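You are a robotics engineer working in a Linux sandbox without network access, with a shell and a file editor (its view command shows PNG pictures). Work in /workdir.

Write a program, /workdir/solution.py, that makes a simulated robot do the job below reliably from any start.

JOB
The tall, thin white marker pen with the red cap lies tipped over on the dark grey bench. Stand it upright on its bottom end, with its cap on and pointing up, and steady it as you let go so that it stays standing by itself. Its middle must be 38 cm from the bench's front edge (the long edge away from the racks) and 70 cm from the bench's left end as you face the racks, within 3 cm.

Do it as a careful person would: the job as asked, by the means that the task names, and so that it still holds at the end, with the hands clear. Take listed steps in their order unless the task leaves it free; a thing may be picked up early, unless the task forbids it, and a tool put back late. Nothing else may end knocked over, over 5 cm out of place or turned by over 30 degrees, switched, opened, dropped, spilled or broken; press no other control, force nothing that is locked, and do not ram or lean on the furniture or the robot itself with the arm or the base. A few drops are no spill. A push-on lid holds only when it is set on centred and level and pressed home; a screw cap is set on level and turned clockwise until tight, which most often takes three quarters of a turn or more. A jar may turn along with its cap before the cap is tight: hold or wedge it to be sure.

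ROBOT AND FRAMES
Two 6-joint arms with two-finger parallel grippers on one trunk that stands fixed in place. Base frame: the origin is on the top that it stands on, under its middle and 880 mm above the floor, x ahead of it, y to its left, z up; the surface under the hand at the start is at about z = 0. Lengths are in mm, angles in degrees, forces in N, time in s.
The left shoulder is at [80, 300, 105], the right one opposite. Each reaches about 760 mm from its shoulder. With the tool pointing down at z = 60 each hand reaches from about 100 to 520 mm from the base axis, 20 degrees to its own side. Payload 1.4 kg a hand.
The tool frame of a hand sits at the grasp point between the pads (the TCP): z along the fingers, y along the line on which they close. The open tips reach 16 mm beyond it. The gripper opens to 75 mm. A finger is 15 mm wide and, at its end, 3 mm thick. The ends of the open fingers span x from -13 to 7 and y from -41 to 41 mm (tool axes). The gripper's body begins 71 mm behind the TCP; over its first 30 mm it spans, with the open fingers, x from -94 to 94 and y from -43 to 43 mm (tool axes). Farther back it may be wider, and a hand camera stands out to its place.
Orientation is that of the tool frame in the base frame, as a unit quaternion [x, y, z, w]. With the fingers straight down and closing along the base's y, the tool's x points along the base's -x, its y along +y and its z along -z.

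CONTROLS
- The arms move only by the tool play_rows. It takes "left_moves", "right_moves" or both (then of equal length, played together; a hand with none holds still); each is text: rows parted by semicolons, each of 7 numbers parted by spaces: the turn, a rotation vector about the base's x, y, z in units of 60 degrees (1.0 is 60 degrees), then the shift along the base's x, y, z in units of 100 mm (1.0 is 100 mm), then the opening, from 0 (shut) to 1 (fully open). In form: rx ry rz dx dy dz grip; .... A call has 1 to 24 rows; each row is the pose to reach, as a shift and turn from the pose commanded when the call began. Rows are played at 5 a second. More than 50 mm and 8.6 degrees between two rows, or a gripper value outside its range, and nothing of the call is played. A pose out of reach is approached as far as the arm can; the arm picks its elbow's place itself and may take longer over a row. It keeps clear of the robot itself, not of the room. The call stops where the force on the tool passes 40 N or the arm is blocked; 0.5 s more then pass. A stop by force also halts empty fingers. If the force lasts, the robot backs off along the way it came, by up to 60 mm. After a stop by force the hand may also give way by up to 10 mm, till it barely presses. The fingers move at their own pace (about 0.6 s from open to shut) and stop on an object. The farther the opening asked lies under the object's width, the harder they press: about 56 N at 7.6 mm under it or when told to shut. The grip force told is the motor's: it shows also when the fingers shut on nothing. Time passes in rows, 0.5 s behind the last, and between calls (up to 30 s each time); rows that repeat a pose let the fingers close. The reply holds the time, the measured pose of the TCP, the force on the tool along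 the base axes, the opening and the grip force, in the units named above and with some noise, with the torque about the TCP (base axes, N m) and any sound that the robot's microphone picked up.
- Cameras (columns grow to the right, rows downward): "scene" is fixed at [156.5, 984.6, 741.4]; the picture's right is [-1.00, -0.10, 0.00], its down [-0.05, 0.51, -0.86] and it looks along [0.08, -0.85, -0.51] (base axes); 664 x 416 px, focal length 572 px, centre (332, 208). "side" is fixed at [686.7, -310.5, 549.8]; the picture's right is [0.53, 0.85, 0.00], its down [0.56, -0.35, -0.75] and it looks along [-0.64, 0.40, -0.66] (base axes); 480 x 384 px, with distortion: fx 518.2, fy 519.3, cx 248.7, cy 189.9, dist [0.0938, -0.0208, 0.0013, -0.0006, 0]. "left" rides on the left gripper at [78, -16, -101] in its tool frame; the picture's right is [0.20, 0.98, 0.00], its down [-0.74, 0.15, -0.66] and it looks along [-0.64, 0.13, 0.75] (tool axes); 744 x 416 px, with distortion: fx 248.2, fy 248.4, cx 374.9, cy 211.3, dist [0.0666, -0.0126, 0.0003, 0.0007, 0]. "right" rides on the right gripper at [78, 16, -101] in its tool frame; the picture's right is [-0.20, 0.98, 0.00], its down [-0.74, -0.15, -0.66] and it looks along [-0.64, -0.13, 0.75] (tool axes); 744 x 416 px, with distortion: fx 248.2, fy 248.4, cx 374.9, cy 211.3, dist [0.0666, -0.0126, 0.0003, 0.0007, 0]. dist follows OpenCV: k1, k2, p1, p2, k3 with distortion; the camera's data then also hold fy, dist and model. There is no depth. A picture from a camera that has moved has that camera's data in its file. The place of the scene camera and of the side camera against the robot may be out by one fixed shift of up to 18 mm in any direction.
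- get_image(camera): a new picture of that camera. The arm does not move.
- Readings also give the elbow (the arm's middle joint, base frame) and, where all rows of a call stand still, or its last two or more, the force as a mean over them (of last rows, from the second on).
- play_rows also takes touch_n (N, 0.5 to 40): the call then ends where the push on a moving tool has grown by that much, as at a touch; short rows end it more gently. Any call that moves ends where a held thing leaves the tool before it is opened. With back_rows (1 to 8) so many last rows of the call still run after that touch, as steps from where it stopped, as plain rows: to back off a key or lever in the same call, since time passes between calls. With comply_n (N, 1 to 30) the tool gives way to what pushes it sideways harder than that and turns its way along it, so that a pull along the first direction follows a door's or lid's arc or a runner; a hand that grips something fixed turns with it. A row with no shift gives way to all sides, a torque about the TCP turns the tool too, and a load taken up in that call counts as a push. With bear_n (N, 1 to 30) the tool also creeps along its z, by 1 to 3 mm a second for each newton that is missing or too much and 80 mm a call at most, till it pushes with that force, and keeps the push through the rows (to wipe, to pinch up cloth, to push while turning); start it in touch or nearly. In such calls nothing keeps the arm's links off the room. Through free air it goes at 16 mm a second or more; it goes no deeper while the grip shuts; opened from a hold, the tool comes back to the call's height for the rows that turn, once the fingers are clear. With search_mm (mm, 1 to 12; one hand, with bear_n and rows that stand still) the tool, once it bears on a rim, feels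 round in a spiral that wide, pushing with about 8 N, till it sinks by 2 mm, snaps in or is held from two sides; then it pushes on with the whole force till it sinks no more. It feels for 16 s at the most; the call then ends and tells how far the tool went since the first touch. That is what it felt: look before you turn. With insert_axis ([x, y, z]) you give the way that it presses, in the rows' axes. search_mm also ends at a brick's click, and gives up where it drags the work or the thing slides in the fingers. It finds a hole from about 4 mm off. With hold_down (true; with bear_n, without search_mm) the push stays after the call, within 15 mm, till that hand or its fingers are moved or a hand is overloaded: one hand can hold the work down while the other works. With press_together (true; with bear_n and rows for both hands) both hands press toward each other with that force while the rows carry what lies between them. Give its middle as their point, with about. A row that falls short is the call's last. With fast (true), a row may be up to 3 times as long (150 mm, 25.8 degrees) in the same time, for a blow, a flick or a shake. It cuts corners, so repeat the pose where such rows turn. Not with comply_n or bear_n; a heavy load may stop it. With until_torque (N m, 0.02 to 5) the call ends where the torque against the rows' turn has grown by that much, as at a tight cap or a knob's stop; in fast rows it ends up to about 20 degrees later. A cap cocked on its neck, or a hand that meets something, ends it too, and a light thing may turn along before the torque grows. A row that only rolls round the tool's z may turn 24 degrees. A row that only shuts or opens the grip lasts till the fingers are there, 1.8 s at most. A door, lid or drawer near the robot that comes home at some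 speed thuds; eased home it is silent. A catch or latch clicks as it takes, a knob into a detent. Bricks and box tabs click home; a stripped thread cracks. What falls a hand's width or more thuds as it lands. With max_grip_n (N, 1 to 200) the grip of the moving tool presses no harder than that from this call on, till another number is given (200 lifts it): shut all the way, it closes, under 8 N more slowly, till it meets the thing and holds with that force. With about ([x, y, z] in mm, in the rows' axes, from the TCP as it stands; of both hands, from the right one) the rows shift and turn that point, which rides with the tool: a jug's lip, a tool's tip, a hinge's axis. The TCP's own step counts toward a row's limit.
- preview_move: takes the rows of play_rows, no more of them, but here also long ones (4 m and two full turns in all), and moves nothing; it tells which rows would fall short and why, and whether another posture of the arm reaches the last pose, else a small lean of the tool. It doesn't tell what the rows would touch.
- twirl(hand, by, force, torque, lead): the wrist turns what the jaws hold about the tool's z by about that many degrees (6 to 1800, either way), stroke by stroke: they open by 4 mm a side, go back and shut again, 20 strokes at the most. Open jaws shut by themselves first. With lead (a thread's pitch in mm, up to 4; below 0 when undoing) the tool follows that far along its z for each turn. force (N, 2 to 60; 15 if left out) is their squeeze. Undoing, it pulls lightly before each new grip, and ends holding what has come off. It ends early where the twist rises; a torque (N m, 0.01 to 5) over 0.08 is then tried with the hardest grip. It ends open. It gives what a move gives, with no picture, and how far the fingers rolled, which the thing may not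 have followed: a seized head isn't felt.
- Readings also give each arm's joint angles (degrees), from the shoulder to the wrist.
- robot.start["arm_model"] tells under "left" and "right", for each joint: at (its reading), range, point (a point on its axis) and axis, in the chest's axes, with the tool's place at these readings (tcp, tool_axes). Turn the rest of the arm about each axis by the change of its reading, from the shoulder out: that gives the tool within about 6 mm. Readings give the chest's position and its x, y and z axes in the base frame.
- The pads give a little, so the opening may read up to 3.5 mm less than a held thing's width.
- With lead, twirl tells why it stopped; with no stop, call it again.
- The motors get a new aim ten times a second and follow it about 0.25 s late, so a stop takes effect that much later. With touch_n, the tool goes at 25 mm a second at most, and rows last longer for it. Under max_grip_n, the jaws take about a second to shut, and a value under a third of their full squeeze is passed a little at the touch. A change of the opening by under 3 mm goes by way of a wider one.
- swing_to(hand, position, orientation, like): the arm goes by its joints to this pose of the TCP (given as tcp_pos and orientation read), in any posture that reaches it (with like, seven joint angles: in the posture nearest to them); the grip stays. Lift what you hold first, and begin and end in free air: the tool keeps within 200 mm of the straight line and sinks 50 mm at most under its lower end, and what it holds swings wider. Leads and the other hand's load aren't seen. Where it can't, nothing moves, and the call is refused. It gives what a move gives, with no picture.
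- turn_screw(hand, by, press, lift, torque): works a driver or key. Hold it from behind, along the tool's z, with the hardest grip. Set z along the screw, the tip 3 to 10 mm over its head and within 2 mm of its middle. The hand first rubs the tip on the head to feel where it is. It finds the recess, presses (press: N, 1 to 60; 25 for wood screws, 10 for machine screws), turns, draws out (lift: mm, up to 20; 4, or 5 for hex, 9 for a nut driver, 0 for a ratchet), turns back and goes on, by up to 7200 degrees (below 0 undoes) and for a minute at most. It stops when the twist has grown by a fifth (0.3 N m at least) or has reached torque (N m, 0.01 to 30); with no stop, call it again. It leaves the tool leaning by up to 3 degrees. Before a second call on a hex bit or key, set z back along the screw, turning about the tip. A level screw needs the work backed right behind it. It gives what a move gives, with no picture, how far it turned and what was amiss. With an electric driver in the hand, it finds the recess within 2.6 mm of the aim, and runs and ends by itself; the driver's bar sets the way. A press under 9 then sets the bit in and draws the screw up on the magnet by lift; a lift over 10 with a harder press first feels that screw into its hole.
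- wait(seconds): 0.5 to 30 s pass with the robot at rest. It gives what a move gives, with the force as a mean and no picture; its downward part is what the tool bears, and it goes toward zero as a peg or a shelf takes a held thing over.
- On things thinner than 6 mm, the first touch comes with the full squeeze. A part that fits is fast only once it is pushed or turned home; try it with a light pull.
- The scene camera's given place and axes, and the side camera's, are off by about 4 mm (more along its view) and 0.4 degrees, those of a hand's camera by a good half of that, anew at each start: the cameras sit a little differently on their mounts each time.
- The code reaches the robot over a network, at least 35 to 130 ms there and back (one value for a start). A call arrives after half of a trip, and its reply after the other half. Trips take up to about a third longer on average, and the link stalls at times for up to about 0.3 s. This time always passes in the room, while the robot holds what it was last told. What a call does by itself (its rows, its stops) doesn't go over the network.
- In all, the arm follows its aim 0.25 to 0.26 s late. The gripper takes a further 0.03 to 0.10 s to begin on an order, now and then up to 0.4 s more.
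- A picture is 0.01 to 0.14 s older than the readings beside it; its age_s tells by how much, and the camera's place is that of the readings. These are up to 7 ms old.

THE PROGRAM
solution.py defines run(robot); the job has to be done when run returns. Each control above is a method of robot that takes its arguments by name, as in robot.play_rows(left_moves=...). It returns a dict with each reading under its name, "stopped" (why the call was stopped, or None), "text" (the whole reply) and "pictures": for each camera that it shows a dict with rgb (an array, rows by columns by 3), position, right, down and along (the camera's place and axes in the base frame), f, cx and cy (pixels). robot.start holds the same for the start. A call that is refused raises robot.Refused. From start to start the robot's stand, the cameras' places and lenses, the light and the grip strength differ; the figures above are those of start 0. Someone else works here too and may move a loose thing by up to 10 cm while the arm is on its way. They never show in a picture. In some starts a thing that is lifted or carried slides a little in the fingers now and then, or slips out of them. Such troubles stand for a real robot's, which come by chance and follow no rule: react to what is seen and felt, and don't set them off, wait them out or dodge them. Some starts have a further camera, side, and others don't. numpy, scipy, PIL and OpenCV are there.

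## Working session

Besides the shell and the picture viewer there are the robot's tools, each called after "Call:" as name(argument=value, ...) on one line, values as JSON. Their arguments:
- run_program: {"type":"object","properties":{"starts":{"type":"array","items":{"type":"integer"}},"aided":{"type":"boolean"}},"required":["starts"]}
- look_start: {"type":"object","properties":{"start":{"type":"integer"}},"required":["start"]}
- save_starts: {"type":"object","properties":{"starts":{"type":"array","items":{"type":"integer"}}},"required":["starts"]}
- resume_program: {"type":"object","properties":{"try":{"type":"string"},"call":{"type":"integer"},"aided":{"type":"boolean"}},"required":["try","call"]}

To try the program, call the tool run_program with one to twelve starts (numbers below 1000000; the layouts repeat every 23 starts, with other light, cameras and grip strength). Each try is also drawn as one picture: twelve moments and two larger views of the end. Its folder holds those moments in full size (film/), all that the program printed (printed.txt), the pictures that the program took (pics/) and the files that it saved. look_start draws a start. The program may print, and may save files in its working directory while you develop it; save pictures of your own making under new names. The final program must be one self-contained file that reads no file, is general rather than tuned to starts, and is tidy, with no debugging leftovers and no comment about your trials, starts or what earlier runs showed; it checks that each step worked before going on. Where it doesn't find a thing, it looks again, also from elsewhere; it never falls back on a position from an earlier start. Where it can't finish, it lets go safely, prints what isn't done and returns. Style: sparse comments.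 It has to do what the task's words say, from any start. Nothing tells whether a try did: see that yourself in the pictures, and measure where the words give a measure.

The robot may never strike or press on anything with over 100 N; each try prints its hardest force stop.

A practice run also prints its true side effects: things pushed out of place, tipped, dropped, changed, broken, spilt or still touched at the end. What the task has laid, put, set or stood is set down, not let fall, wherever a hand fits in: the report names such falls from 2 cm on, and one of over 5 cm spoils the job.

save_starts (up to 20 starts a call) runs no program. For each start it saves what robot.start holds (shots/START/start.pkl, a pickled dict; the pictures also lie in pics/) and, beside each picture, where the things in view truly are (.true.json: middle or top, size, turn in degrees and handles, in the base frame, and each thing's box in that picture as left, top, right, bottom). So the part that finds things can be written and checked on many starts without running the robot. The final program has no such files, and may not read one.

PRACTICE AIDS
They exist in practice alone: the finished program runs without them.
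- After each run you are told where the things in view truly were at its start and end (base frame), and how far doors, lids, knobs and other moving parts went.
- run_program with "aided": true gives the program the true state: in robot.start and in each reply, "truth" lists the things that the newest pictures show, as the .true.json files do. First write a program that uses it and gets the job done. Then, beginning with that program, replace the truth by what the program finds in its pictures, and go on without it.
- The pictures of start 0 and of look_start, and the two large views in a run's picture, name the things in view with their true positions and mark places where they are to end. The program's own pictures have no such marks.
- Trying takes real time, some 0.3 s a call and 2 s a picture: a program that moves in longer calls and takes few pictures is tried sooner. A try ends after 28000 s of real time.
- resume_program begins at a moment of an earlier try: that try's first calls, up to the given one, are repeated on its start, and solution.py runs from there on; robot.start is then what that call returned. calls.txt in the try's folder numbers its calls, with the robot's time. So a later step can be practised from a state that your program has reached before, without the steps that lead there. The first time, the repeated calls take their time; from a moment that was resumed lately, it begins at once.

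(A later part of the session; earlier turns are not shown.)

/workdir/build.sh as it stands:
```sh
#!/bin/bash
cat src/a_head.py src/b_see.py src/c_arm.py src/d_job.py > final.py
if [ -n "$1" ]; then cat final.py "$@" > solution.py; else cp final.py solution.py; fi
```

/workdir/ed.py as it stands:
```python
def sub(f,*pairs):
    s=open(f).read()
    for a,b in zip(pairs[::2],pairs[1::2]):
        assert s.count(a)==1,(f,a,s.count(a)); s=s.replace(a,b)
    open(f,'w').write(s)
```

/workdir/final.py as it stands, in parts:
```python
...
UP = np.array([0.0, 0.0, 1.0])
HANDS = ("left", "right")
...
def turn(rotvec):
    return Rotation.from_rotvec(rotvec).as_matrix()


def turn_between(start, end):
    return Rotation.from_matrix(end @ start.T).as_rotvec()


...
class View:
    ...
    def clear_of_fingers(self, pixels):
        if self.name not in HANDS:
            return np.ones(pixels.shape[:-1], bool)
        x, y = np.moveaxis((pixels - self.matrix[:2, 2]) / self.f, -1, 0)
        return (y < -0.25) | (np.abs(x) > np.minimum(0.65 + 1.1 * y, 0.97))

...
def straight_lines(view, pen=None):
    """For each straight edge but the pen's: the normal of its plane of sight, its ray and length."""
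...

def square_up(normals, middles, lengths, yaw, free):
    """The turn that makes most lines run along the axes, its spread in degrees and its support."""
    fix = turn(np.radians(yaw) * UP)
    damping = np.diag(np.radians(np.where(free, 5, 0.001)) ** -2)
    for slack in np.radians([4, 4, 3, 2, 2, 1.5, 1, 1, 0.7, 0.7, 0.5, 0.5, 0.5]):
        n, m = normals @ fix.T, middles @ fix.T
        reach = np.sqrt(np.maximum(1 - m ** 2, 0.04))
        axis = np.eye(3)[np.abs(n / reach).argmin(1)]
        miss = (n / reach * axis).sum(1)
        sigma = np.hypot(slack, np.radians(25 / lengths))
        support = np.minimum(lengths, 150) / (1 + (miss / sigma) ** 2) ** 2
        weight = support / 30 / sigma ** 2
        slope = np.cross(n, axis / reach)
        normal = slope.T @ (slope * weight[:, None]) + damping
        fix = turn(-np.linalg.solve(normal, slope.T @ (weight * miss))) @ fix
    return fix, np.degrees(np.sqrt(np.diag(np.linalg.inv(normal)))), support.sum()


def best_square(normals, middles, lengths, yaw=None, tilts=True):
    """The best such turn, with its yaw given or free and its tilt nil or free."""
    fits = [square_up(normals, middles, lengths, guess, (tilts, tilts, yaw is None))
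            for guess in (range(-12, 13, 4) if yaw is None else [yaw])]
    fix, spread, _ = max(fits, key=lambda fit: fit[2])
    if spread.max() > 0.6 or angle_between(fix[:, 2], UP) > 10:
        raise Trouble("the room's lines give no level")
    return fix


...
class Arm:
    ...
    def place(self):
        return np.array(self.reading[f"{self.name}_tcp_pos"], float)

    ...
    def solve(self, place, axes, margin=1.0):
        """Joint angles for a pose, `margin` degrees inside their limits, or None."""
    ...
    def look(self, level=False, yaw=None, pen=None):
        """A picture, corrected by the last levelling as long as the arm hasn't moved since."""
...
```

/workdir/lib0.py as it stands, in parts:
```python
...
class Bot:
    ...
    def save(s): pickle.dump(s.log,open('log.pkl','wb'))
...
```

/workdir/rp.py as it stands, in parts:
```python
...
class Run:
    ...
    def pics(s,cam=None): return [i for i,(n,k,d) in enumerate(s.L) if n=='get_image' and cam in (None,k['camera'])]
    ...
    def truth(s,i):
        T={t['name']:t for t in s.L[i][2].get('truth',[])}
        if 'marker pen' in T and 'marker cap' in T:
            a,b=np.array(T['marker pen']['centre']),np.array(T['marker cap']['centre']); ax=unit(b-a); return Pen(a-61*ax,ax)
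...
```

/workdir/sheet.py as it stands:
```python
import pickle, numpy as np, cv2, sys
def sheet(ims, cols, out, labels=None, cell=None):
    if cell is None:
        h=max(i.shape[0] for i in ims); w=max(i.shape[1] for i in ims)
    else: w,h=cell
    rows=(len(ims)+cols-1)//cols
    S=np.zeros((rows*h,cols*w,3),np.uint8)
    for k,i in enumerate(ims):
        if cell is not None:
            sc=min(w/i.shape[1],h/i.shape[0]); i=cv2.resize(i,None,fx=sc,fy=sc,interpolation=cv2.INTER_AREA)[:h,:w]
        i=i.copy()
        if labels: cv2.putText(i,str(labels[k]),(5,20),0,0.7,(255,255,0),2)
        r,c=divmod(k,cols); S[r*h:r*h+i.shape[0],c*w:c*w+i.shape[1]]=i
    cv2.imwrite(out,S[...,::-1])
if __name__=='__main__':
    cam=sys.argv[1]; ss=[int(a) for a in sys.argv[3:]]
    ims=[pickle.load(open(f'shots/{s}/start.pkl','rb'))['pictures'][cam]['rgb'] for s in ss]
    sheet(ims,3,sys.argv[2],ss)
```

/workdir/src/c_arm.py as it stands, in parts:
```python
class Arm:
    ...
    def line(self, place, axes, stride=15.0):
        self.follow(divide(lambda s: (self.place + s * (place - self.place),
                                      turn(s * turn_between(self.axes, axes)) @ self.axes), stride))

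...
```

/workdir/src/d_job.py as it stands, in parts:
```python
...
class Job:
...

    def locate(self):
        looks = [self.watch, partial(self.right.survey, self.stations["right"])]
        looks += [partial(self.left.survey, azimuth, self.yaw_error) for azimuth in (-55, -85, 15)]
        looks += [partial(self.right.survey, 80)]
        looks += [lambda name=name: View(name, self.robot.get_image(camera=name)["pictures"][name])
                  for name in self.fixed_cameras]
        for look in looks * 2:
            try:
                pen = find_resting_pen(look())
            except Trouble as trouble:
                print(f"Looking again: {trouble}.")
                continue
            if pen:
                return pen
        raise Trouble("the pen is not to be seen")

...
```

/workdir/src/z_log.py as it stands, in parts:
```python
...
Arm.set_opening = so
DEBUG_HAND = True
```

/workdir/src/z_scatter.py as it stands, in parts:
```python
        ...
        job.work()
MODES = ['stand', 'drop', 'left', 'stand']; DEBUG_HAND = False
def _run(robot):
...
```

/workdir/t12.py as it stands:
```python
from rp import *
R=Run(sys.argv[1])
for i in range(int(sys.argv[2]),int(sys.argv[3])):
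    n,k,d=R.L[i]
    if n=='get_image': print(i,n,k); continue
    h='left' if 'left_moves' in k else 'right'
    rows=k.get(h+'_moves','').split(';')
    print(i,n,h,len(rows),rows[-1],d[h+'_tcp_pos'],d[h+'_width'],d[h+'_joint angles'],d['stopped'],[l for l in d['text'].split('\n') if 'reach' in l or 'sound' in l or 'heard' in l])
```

View /workdir/dev/a.png

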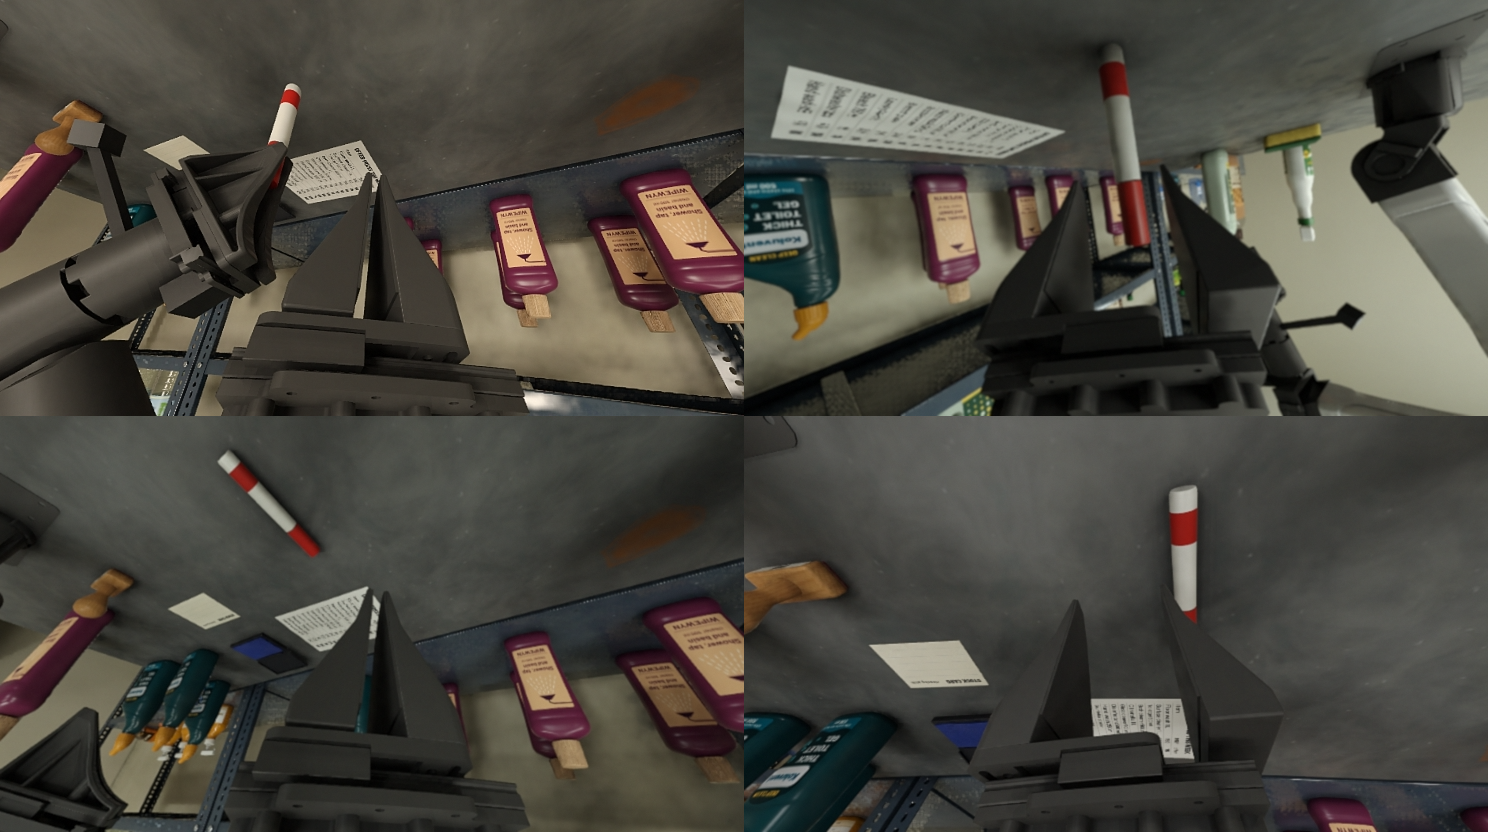

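```bash
cd /workdir; cat > t14.py <<'E'
from rp import *
import final
def sq(normals, middles, lengths, start, free):
    fix = turn(np.radians(start))
    damping = np.diag(np.radians(np.where(free, 5, 0.001)) ** -2)
    for slack in np.radians(SL):
        n, m = normals @ fix.T, middles @ fix.T
        reach = np.sqrt(np.maximum(1 - m ** 2, 0.04))
        axis = np.eye(3)[np.abs(n / reach).argmin(1)]
        miss = (n / reach * axis).sum(1)
        sigma = np.hypot(slack, np.radians(25 / lengths))
        support = np.minimum(lengths, 150) / (1 + (miss / sigma) ** 2) ** 2
        weight = support / 30 / sigma ** 2
        slope = np.cross(n, axis / reach)
        normal = slope.T @ (slope * weight[:, None]) + damping
        fix = turn(-np.linalg.solve(normal, slope.T @ (weight * miss))) @ fix
    return fix, np.degrees(np.sqrt(np.diag(np.linalg.inv(normal)))), support.sum()
SL=[2,2,1.5,1,1,0.7,0.7,0.5,0.5,0.5]
if __name__=='__main__':
    R=Run('runs/012_start15'); room=R.job.room
    for i in (287,295):
        v=R.look(i); n,m,l=straight_lines(v); n,m=n@room,m@room
        f,s,sup=square_up(n,m,l,-4.4,(1,1,0)); print(i,'cur',np.degrees(turn_between(np.eye(3),f)),s,sup,l.sum())
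        res=[sq(n,m,l,[a,b,-4.4],(1,1,0)) for a in (-6,-3,0,3,6) for b in (-6,-3,0,3,6)]
        seen=set()
        for f,s,sup in sorted(res,key=lambda r:-r[2]):
            k=tuple(np.round(np.degrees(turn_between(np.eye(3),f))))
            if k not in seen: seen.add(k); print('   ',np.degrees(turn_between(np.eye(3),f)),s,sup)
        res=[sq(n,m,l,[a,b,c],(1,1,1)) for a in (-4,0,4) for b in (-4,0,4) for c in (-8,-4,0,4,8)]
        seen=set()
        for f,s,sup in sorted(res,key=lambda r:-r[2]):
            k=tuple(np.round(np.degrees(turn_between(np.eye(3),f))))
            if k not in seen and len(seen)<4: seen.add(k); print(' free  ',np.degrees(turn_between(np.eye(3),f)),s,sup)
E
python t14.py; python t12.py runs/012_start15 282 296
```

```text
287 cur [ 1.02  4.4  -4.39] [0.15 0.21 0.  ] 488.50705508131534 3996.5244
    [ 4.35  4.53 -4.51] [0.13 0.21 0.  ] 1139.3433678966642
    [ 4.37  4.56 -4.41] [0.13 0.21 0.  ] 1136.7415494588063
    [ 4.42  4.48 -4.29] [0.13 0.21 0.  ] 1114.7893972176187
    [ 4.41  4.24 -4.53] [0.13 0.23 0.  ] 1108.3385376614294
    [ 4.57  2.87 -4.63] [0.15 0.27 0.  ] 934.1709551721304
    [ 4.44  0.04 -4.66] [0.16 0.56 0.  ] 661.1369740873083
    [-0.64  4.22 -4.33] [0.08 0.2  0.  ] 550.9889161535274
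    [-0.05  4.28 -4.4 ] [0.12 0.2  0.  ] 484.2149058757374
    [-0.54  1.79 -4.35] [0.08 0.25 0.  ] 474.49239799806145
    [ 0.03  1.88 -4.4 ] [0.11 0.25 0.  ] 412.69012713878595
    [-5.1   3.8  -4.34] [0.3 0.2 0. ] 409.9229605970813
    [-5.01  1.06 -4.2 ] [0.3  0.22 0.  ] 366.7895345291083
    [ 0.    2.57 -4.4 ] [0.11 0.28 0.  ] 341.638717676572
    [-0.31 -3.72 -4.43] [0.08 0.31 0.  ] 228.52205507761946
    [-4.98 -0.59 -4.19] [0.3  0.48 0.  ] 145.75703316955145
 free   [ 4.17  4.78 -4.95] [0.18 0.22 0.32] 1179.6359476861162
 free   [ 4.47  4.12 -4.38] [0.2  0.27 0.37] 1081.8748248831178
 free   [ 4.19  4.45 -5.16] [0.18 0.25 0.32] 1054.5169161146625
 free   [ 4.64  2.73 -4.51] [0.19 0.28 0.31] 955.710350037388
295 cur [ 4.36  4.05 -4.32] [0.14 0.17 0.  ] 1044.5343340801767 3788.7065
    [ 4.34  4.04 -4.23] [0.14 0.17 0.  ] 1058.0039298308614
    [ 4.24  4.01 -4.51] [0.15 0.17 0.  ] 1034.4414508443977
    [ 4.53  3.99 -4.86] [0.16 0.17 0.  ] 924.1103723286208
    [ 0.14  2.62 -4.45] [0.22 0.19 0.  ] 568.1246837694092
    [ 4.2  -3.46 -4.52] [0.16 0.33 0.  ] 532.5573841029061
    [-5.98  0.91 -4.19] [0.47 0.2  0.  ] 439.08049007712634
    [-6.    3.78 -4.52] [0.4  0.25 0.  ] 296.68430350474256
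    [-6.1   3.25 -4.39] [0.41 0.27 0.  ] 280.5531934861095
    [ 0.43 -3.61 -4.43] [0.23 0.33 0.  ] 172.77882286521324
    [-6.25 -3.9  -4.28] [0.47 0.33 0.  ] 90.55899077531681
 free   [ 4.6   4.15 -3.64] [0.15 0.17 0.31] 1122.492649608829
 free   [ 4.5   4.09 -3.97] [0.16 0.17 0.31] 1080.801573653544
 free   [ 3.62  3.83 -5.33] [0.22 0.18 0.27] 1061.1511895674448
 free   [ 4.61  4.16 -3.36] [0.15 0.17 0.33] 1043.7598801117174
282 play_rows left 3  0.0000 0.0000 0.0000 0.0000 0.0000 0.0000 0.3440 [202.8, 25.0, 25.7] 25.1 [70.7, 10.7, 0.0, 116.1, 54.4, 90.4, -103.5] None []
283 play_rows left 3  0.0000 0.0000 0.0000 0.0000 0.0000 0.0000 0.4240 [202.8, 27.9, 25.9] 31.7 [70.7, 10.6, 0.0, 116.1, 54.9, 90.7, -103.3] None []
284 play_rows left 3  0.0000 0.0000 0.0000 0.0000 0.0000 0.0000 0.7467 [202.3, 38.2, 27.8] 55.5 [70.8, 10.6, 0.0, 116.1, 57.2, 91.8, -102.5] None []
285 play_rows left 6  0.0000 0.0000 0.0000 -0.0042 -0.0410 0.6985 0.7467 [202.6, 14.4, 91.0] 55.8 [71.1, 8.0, 0.0, 103.7, 68.5, 89.9, -103.6] None []
286 play_rows left 21  -0.3921 0.1050 2.2794 0.1785 1.6658 1.3900 0.0533 [219.4, 180.8, 231.2] 5.7 [36.9, -18.4, 0.0, 94.6, 84.3, 90.1, 0.0] None []
287 get_image {'camera': 'left'}
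288 play_rows left 9  -0.0016 0.0087 0.8646 0.3359 1.7106 -0.0121 0.0533 [252.0, 351.6, 229.6] 5.7 [-15.3, -18.0, 0.0, 94.6, 84.6, 89.7, -0.2] None []
289 play_rows right 11  -0.0902 0.3049 -0.4685 -0.4643 2.1341 -1.3470 0.6133 [184.4, 15.2, 97.1] 45.8 [61.8, 19.4, 0.0, 88.3, 72.5, 89.6, 59.8] None []
290 get_image {'camera': 'right'}
291 play_rows right 3  0.0000 0.0000 0.0000 0.0000 0.0000 0.0000 0.7467 [184.3, 15.4, 96.3] 55.5 [61.8, 19.5, 0.0, 88.2, 72.5, 89.6, 59.9] None []
292 play_rows right 6  0.0000 0.0000 0.0000 0.0044 0.0001 0.7000 0.7467 [188.4, 19.0, 164.1] 55.5 [61.5, 19.9, 0.0, 72.1, 86.4, 89.6, 60.0] None []
293 play_rows right 8  0.1010 -0.3028 0.7122 0.1282 -1.7748 0.6590 0.0533 [197.8, -162.0, 232.3] 15.7 [46.2, -17.7, 0.0, 93.6, 86.1, 91.8, 1.3] None []
294 play_rows left 9  0.0019 -0.0040 -0.8593 -0.3155 -1.7062 0.0040 0.0533 [221.7, 181.0, 230.4] 5.7 [36.4, -17.8, 0.0, 94.4, 84.3, 90.3, 0.9] None []
295 get_image {'camera': 'left'}
```

```bash
cd /workdir; cp final.py dev/old_final.py; cat > p1.py <<'E'
from ed import sub
sub('src/b_see.py','''def square_up(normals, middles, lengths, yaw, free):
    """The turn that makes most lines run along the axes, its spread in degrees and its support."""
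    fix = turn(np.radians(yaw) * UP)
''','''def square_up(normals, middles, lengths, guess, free):
    """The turn that makes most lines run along the axes, its spread in degrees and its support."""
    fix = turn(np.radians(guess))
''',"np.radians([4, 4, 3, 2, 2, 1.5, 1, 1, 0.7, 0.7, 0.5, 0.5, 0.5])","np.radians([3, 2, 2, 1.5, 1, 1, 0.7, 0.7, 0.5, 0.5, 0.5, 0.5, 0.5])",
'''    fits = [square_up(normals, middles, lengths, guess, (tilts, tilts, yaw is None))
            for guess in (range(-12, 13, 4) if yaw is None else [yaw])]
''','''    leans = (-6, -2, 2, 6) if tilts else [0]
    guesses = product(leans, leans, range(-12, 13, 4) if yaw is None else [yaw])
    fits = [square_up(normals, middles, lengths, guess, (tilts, tilts, yaw is None))
            for guess in guesses]
''')
E
python p1.py; ./build.sh src/z_log.py src/z_scatter.py; cat > t15.py <<'E'
from rp import *
import final
sys.path.insert(0,'dev'); import old_final
from multiprocessing import Pool
def one(path):
    out=[]
    try: R=Run(path)
    except Exception as e: return []
    room=R.job.room
    ye=[]
    for i in R.pics():
        cam=R.L[i][1]['camera']
        if cam not in HANDS: continue
        v=R.look(i); arm=getattr(R.job,cam)
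        if cam=='right':
            if arm.width>25 and arm.place[2]<200: continue
            if arm.place[2]<80: continue
        pen=R.truth(i) if cam=='right' and arm.place[2]<200 else None
        try: n,m,l=straight_lines(v,pen)
        except Trouble: continue
        n,m=n@room,m@room
        yaw=float(np.median(ye)) if cam=='left' and len(ye)>=3 else None
        r=[]
        for mod in (old_final,final):
            t=time.process_time()
            try: f=mod.best_square(n,m,l,yaw); r.append(np.degrees(turn_between(np.eye(3),f)))
            except mod.Trouble: r.append(np.full(3,np.nan))
        if cam=='left' and len(ye)<3: ye.append(r[1][2])
        out.append((path,i,cam,yaw is None,r[0],r[1],time.process_time()-t))
    return out
if __name__=='__main__':
    with Pool(8) as p: res=sum(p.map(one,sorted(glob.glob('runs/00[89]_*')+glob.glob('runs/01*'))),[])
    pickle.dump(res,open('dev/lev.pkl','wb'))
    print(len(res),'max t',max(r[6] for r in res))
    for cam in HANDS:
        d=np.array([np.abs(r[4]-r[5]) for r in res if r[2]==cam]); print(cam,len(d),np.nanpercentile(d,[50,90,99],axis=0), 'fail old/new',sum(np.isnan(r[4][0]) for r in res if r[2]==cam),sum(np.isnan(r[5][0]) for r in res if r[2]==cam))
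    for r in res:
        if not np.abs(r[4]-r[5])[:2].max()<0.8: print(*r[:6])
E
nproc; time OMP_NUM_THREADS=1 python t15.py
```

```text
2
652 max t 0.7357763629999994
left 457 [[0.01 0.01 0.08]
 [0.06 0.08 0.2 ]
 [0.62 1.98 0.32]] fail old/new 0 0
right 195 [[0.   0.01 0.01]
 [0.05 0.22 0.43]
 [0.21 0.5  2.77]] fail old/new 0 0
runs/009_start3 3 left True [ 2.54 -0.73  1.74] [ 4.23 -2.54  0.96]
runs/009_start3 51 left False [3.51 2.45 0.62] [3.95 1.43 0.72]
runs/011_start24 305 left False [-2.5  -1.51 -2.27] [-2.37 -4.6  -2.13]
runs/011_start24 307 left False [-2.37 -1.62 -2.28] [-2.59  3.29 -2.34]
runs/012_start15 287 left False [ 1.07  4.43 -4.56] [ 4.24  4.72 -4.74]
runs/012_start16 3 left True [-0.74  1.28  4.04] [0.85 0.43 3.17]
runs/012_start16 30 left False [-0.31 -1.35  3.25] [-0.58  0.25  3.31]
runs/012_start16 33 left False [ 0.05 -1.25  3.25] [-0.61  0.45  3.26]
runs/012_start16 70 left False [-0.6  -0.22  3.26] [-0.6   0.69  3.34]
runs/012_start16 254 left False [-0.2  -0.34  3.26] [-0.3  -4.93  3.36]
runs/012_start16 256 left False [-0.27 -2.15  3.25] [-0.26 -0.25  3.28]
runs/012_start16 318 left False [-0.64  0.18  3.25] [-0.68  1.02  3.34]
runs/012_start17 138 left False [-1.12 -3.42 -3.83] [-1.95  6.31 -3.55]
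runs/012_start17 237 left False [-1.26 -0.24 -3.8 ] [-1.1  -2.32 -3.9 ]
real	2m25.491s
user	4m29.981s
sys	0m9.808s
```

```bash
cd /workdir; cat > t16.py <<'E'
from rp import *
res=pickle.load(open('dev/lev.pkl','rb'))
for run in ('runs/011_start24','runs/012_start16','runs/012_start17','runs/009_start3'):
    r=[x for x in res if x[0]==run and x[2]=='left' and not x[3]]
    print(run); print(' idx',[x[1] for x in r]); 
    for k,nm in ((4,'old'),(5,'new')):
        for a in (0,1): print(' ',nm,'xy'[a],' '.join(f'{x[k][a]:.1f}' for x in r))
ims=[]
for run,i in (('runs/011_start24',305),('runs/012_start16',30),('runs/012_start16',254),('runs/012_start17',138)):
    R=Run(run); v=R.look(i); im=v.rgb.astype(np.uint8).copy()
    grey = cv2.GaussianBlur(v.rgb.mean(2), (0, 0), 0.8)
    grey = (255 * (grey / 255) ** 0.6).astype(np.uint8)
    ends = cv2.createLineSegmentDetector(cv2.LSD_REFINE_STD, 1.0).detect(grey)[0].reshape(-1,2,2)
    L=np.linalg.norm(ends[:,0]-ends[:,1],axis=1); ends=ends[(L>15)&v.clear_of_fingers(ends.mean(1))]
    for e in ends: cv2.line(im,tuple(e[0].astype(int)),tuple(e[1].astype(int)),(0,255,0),1)
    ims.append(im); print(run,i,R.truth(i))
from PIL import Image
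Image.fromarray(np.vstack([np.hstack(ims[:2]),np.hstack(ims[2:])]).astype(np.uint8)).save('dev/a.png')
E
python t16.py
```

```text
runs/011_start24
 idx [10, 28, 31, 46, 54, 57, 73, 104, 125, 128, 142, 150, 153, 169, 172, 176, 181, 183, 213, 234, 256, 259, 274, 282, 285, 301, 305, 307, 338, 361, 384, 422, 442, 445, 459, 467, 470, 486, 523, 545, 548, 563, 566, 574, 577, 593, 630, 650, 653, 667, 675]
  old x -1.7 -1.7 -1.8 -1.7 -1.7 -1.7 -1.7 -1.6 -1.7 -1.7 -1.7 -1.7 -1.7 -1.6 -3.5 -1.6 -3.7 -3.6 -1.6 -1.7 -1.7 -1.7 -1.8 -1.7 -1.7 -1.7 -2.5 -2.4 -1.6 -1.6 -1.6 -1.7 -1.7 -1.7 -1.7 -1.6 -1.6 -1.8 -1.6 -1.7 -1.8 -1.8 -1.7 -1.7 -1.7 -1.7 -1.7 -1.6 -1.8 -1.7 -1.7
  old y -2.7 -2.9 -2.7 -2.7 -2.8 -2.7 -2.6 -2.9 -2.9 -2.7 -2.8 -2.7 -2.7 -2.7 -0.7 -2.7 -0.5 -0.1 -2.8 -2.8 -2.7 -2.6 -2.6 -2.7 -2.7 -2.7 -1.5 -1.6 -2.9 -2.8 -2.7 -2.8 -2.8 -2.8 -2.7 -2.7 -2.7 -2.7 -2.8 -2.6 -2.6 -2.5 -2.5 -2.7 -2.7 -2.7 -2.8 -2.9 -2.7 -2.7 -2.7
  new x -1.7 -1.7 -1.7 -1.7 -1.7 -1.7 -1.7 -1.6 -1.7 -1.7 -1.7 -1.7 -1.8 -1.6 -3.4 -1.6 -3.6 -3.5 -1.6 -1.7 -1.7 -1.7 -1.7 -1.7 -1.7 -1.7 -2.4 -2.6 -1.6 -1.6 -1.6 -1.7 -1.7 -1.7 -1.7 -1.6 -1.6 -1.8 -1.6 -1.8 -1.8 -1.7 -1.7 -1.7 -1.7 -1.7 -1.7 -1.6 -1.8 -1.7 -1.8
  new y -2.7 -2.8 -2.8 -2.8 -2.8 -2.7 -2.6 -2.9 -2.9 -2.7 -2.9 -2.7 -2.7 -2.6 -0.8 -2.7 -0.5 -0.3 -2.8 -2.8 -2.7 -2.6 -2.6 -2.7 -2.7 -2.8 -4.6 3.3 -2.9 -2.8 -2.8 -2.7 -2.8 -2.8 -2.7 -2.7 -2.7 -2.7 -2.8 -2.6 -2.6 -2.5 -2.5 -2.7 -2.7 -2.7 -2.8 -2.9 -2.7 -2.8 -2.7
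runs/012_start16
 idx [10, 30, 33, 43, 49, 57, 60, 70, 73, 79, 85, 93, 104, 107, 114, 120, 128, 131, 147, 150, 152, 180, 202, 205, 216, 222, 230, 233, 251, 254, 256, 284, 305, 308, 318, 324, 332, 335, 345, 348, 354, 360, 368, 379, 382, 388, 394, 402]
  old x -0.7 -0.3 0.0 -0.5 -0.7 -0.7 -0.6 -0.6 -0.1 -0.6 -0.7 -0.6 -0.7 -0.6 -0.5 -0.5 -0.6 -0.7 -0.6 0.1 0.4 -0.8 -0.6 -0.7 -0.7 -0.7 -0.7 -0.6 -0.6 -0.2 -0.3 -0.6 -0.6 -0.5 -0.6 -0.6 -0.6 -0.6 -0.6 -0.6 -0.6 -0.6 -0.6 -0.5 -0.4 -0.6 -0.6 -0.5
  old y 0.3 -1.3 -1.2 0.3 0.5 0.4 0.4 -0.2 -1.0 0.7 1.0 0.2 0.2 0.5 0.4 0.4 0.4 0.3 0.4 -1.3 -0.4 0.3 0.4 0.4 0.5 0.7 0.4 0.4 0.3 -0.3 -2.2 0.3 0.2 0.2 0.2 0.4 0.3 0.4 0.5 0.3 0.5 0.4 0.4 0.1 -0.0 0.3 0.1 0.3
  new x -0.6 -0.6 -0.6 -0.7 -0.7 -0.7 -0.6 -0.6 -0.6 -0.6 -0.8 -0.6 -0.7 -0.6 -0.5 -0.5 -0.6 -0.7 -0.6 0.0 0.4 -0.8 -0.6 -0.6 -0.7 -0.7 -0.6 -0.6 -0.6 -0.3 -0.3 -0.6 -0.6 -0.6 -0.7 -0.6 -0.6 -0.6 -0.6 -0.6 -0.6 -0.6 -0.6 -0.5 -0.4 -0.5 -0.7 -0.5
  new y 0.3 0.3 0.5 0.8 0.6 0.4 0.4 0.7 -0.4 0.9 1.1 0.2 0.2 0.8 0.4 0.4 0.4 0.3 0.4 -1.3 -0.4 0.3 0.4 0.4 0.5 1.0 0.4 0.4 0.2 -4.9 -0.2 0.3 0.2 0.3 1.0 0.4 0.3 0.4 0.5 0.3 0.5 0.5 0.3 0.1 0.0 0.4 0.0 0.3
runs/012_start17
 idx [10, 28, 31, 42, 50, 53, 63, 66, 75, 83, 94, 97, 106, 114, 117, 133, 136, 138, 167, 187, 190, 202, 210, 213, 231, 235, 237, 268, 288, 291, 303, 311, 314, 324, 327, 336, 344, 355, 356, 370, 392, 427, 447, 450, 461, 469]
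  old x 0.3 0.3 0.3 0.4 0.3 0.3 0.4 0.5 0.2 0.3 0.2 0.2 0.3 0.3 0.3 0.3 -1.0 -1.1 0.4 0.3 0.4 0.3 0.3 0.5 0.3 -1.0 -1.3 0.5 0.4 0.5 0.3 0.2 0.3 0.3 0.3 0.4 0.3 0.4 0.4 0.3 0.4 0.3 0.4 0.4 0.4 0.3
  old y -2.0 -2.3 -2.0 -2.0 -2.0 -2.0 -2.2 -2.1 -1.8 -2.1 -2.0 -1.9 -1.9 -2.1 -2.1 -2.0 -1.2 -3.4 -1.9 -2.0 -2.0 -1.9 -2.0 -2.1 -2.1 -1.5 -0.2 -2.0 -2.2 -2.0 -2.1 -2.1 -2.1 -2.0 -2.1 -2.1 -2.1 -2.2 -2.2 -2.1 -2.1 -2.1 -2.2 -1.9 -2.0 -2.0
  new x 0.3 0.3 0.3 0.3 0.3 0.3 0.4 0.5 0.2 0.2 0.2 0.2 0.3 0.3 0.3 0.3 -1.0 -2.0 0.4 0.2 0.2 0.4 0.3 0.4 0.4 -1.0 -1.1 0.5 0.4 0.4 0.3 0.2 0.2 0.3 0.3 0.5 0.3 0.5 0.3 0.3 0.3 0.4 0.3 0.3 0.4 0.3
  new y -2.0 -2.3 -2.0 -2.0 -2.1 -2.1 -2.1 -2.1 -1.8 -2.1 -2.0 -1.9 -1.9 -2.1 -2.1 -2.1 -1.2 6.3 -1.9 -2.0 -2.1 -1.9 -2.0 -2.1 -2.1 -1.6 -2.3 -2.0 -2.2 -2.0 -2.1 -2.1 -2.1 -2.0 -2.1 -2.1 -2.1 -2.2 -1.8 -2.1 -2.1 -2.1 -1.7 -1.9 -2.0 -2.0
runs/009_start3
 idx [10, 29, 45, 48, 51, 62, 65, 73]
  old x 3.8 3.9 3.8 3.9 3.5 3.8 3.8 3.9
  old y 1.4 1.4 1.5 1.5 2.4 1.7 2.0 1.4
  new x 3.8 3.9 3.8 3.9 4.0 3.8 3.8 3.9
  new y 1.4 1.4 1.5 1.6 1.4 1.9 2.0 1.4
runs/011_start24 305 Pen(foot=array([172.13,  78.95,   9.  ]), axis=array([0.93, 0.36, 0.  ]), match=0.0)
runs/012_start16 30 Pen(foot=array([246.66,  54.83,  31.06]), axis=array([0.04, 0.02, 1.  ]), match=0.0)
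runs/012_start16 254 Pen(foot=array([219.95, 153.13,   9.  ]), axis=array([0.36, 0.93, 0.  ]), match=0.0)
runs/012_start17 138 Pen(foot=array([193.92,  49.78,   9.  ]), axis=array([0.8 , 0.59, 0.  ]), match=0.0)
```

View /workdir/dev/a.png

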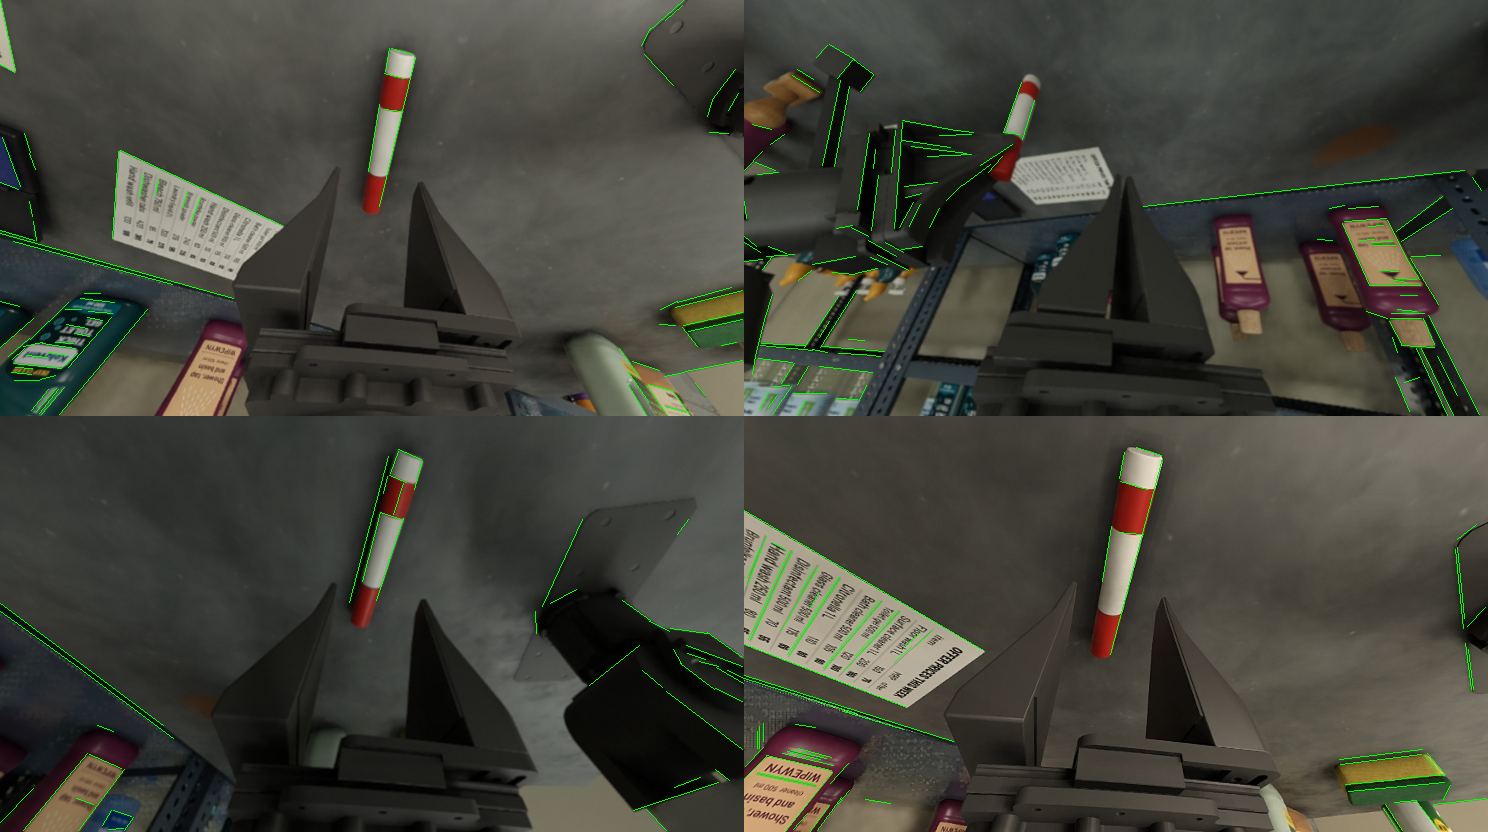

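```bash
cd /workdir; cat > p1.py <<'E'
from ed import sub
sub('src/d_job.py',"""    def locate(self):
        looks =""","""    def locate(self):
        self.left.fix = None  # level anew, with the other hand out of the picture
        looks =""")
sub('src/z_log.py',"DEBUG_HAND = True","DEBUG_HAND = False")
E
python p1.py; ./build.sh src/z_log.py; python -c "import solution"
```

```text
(no output)
```

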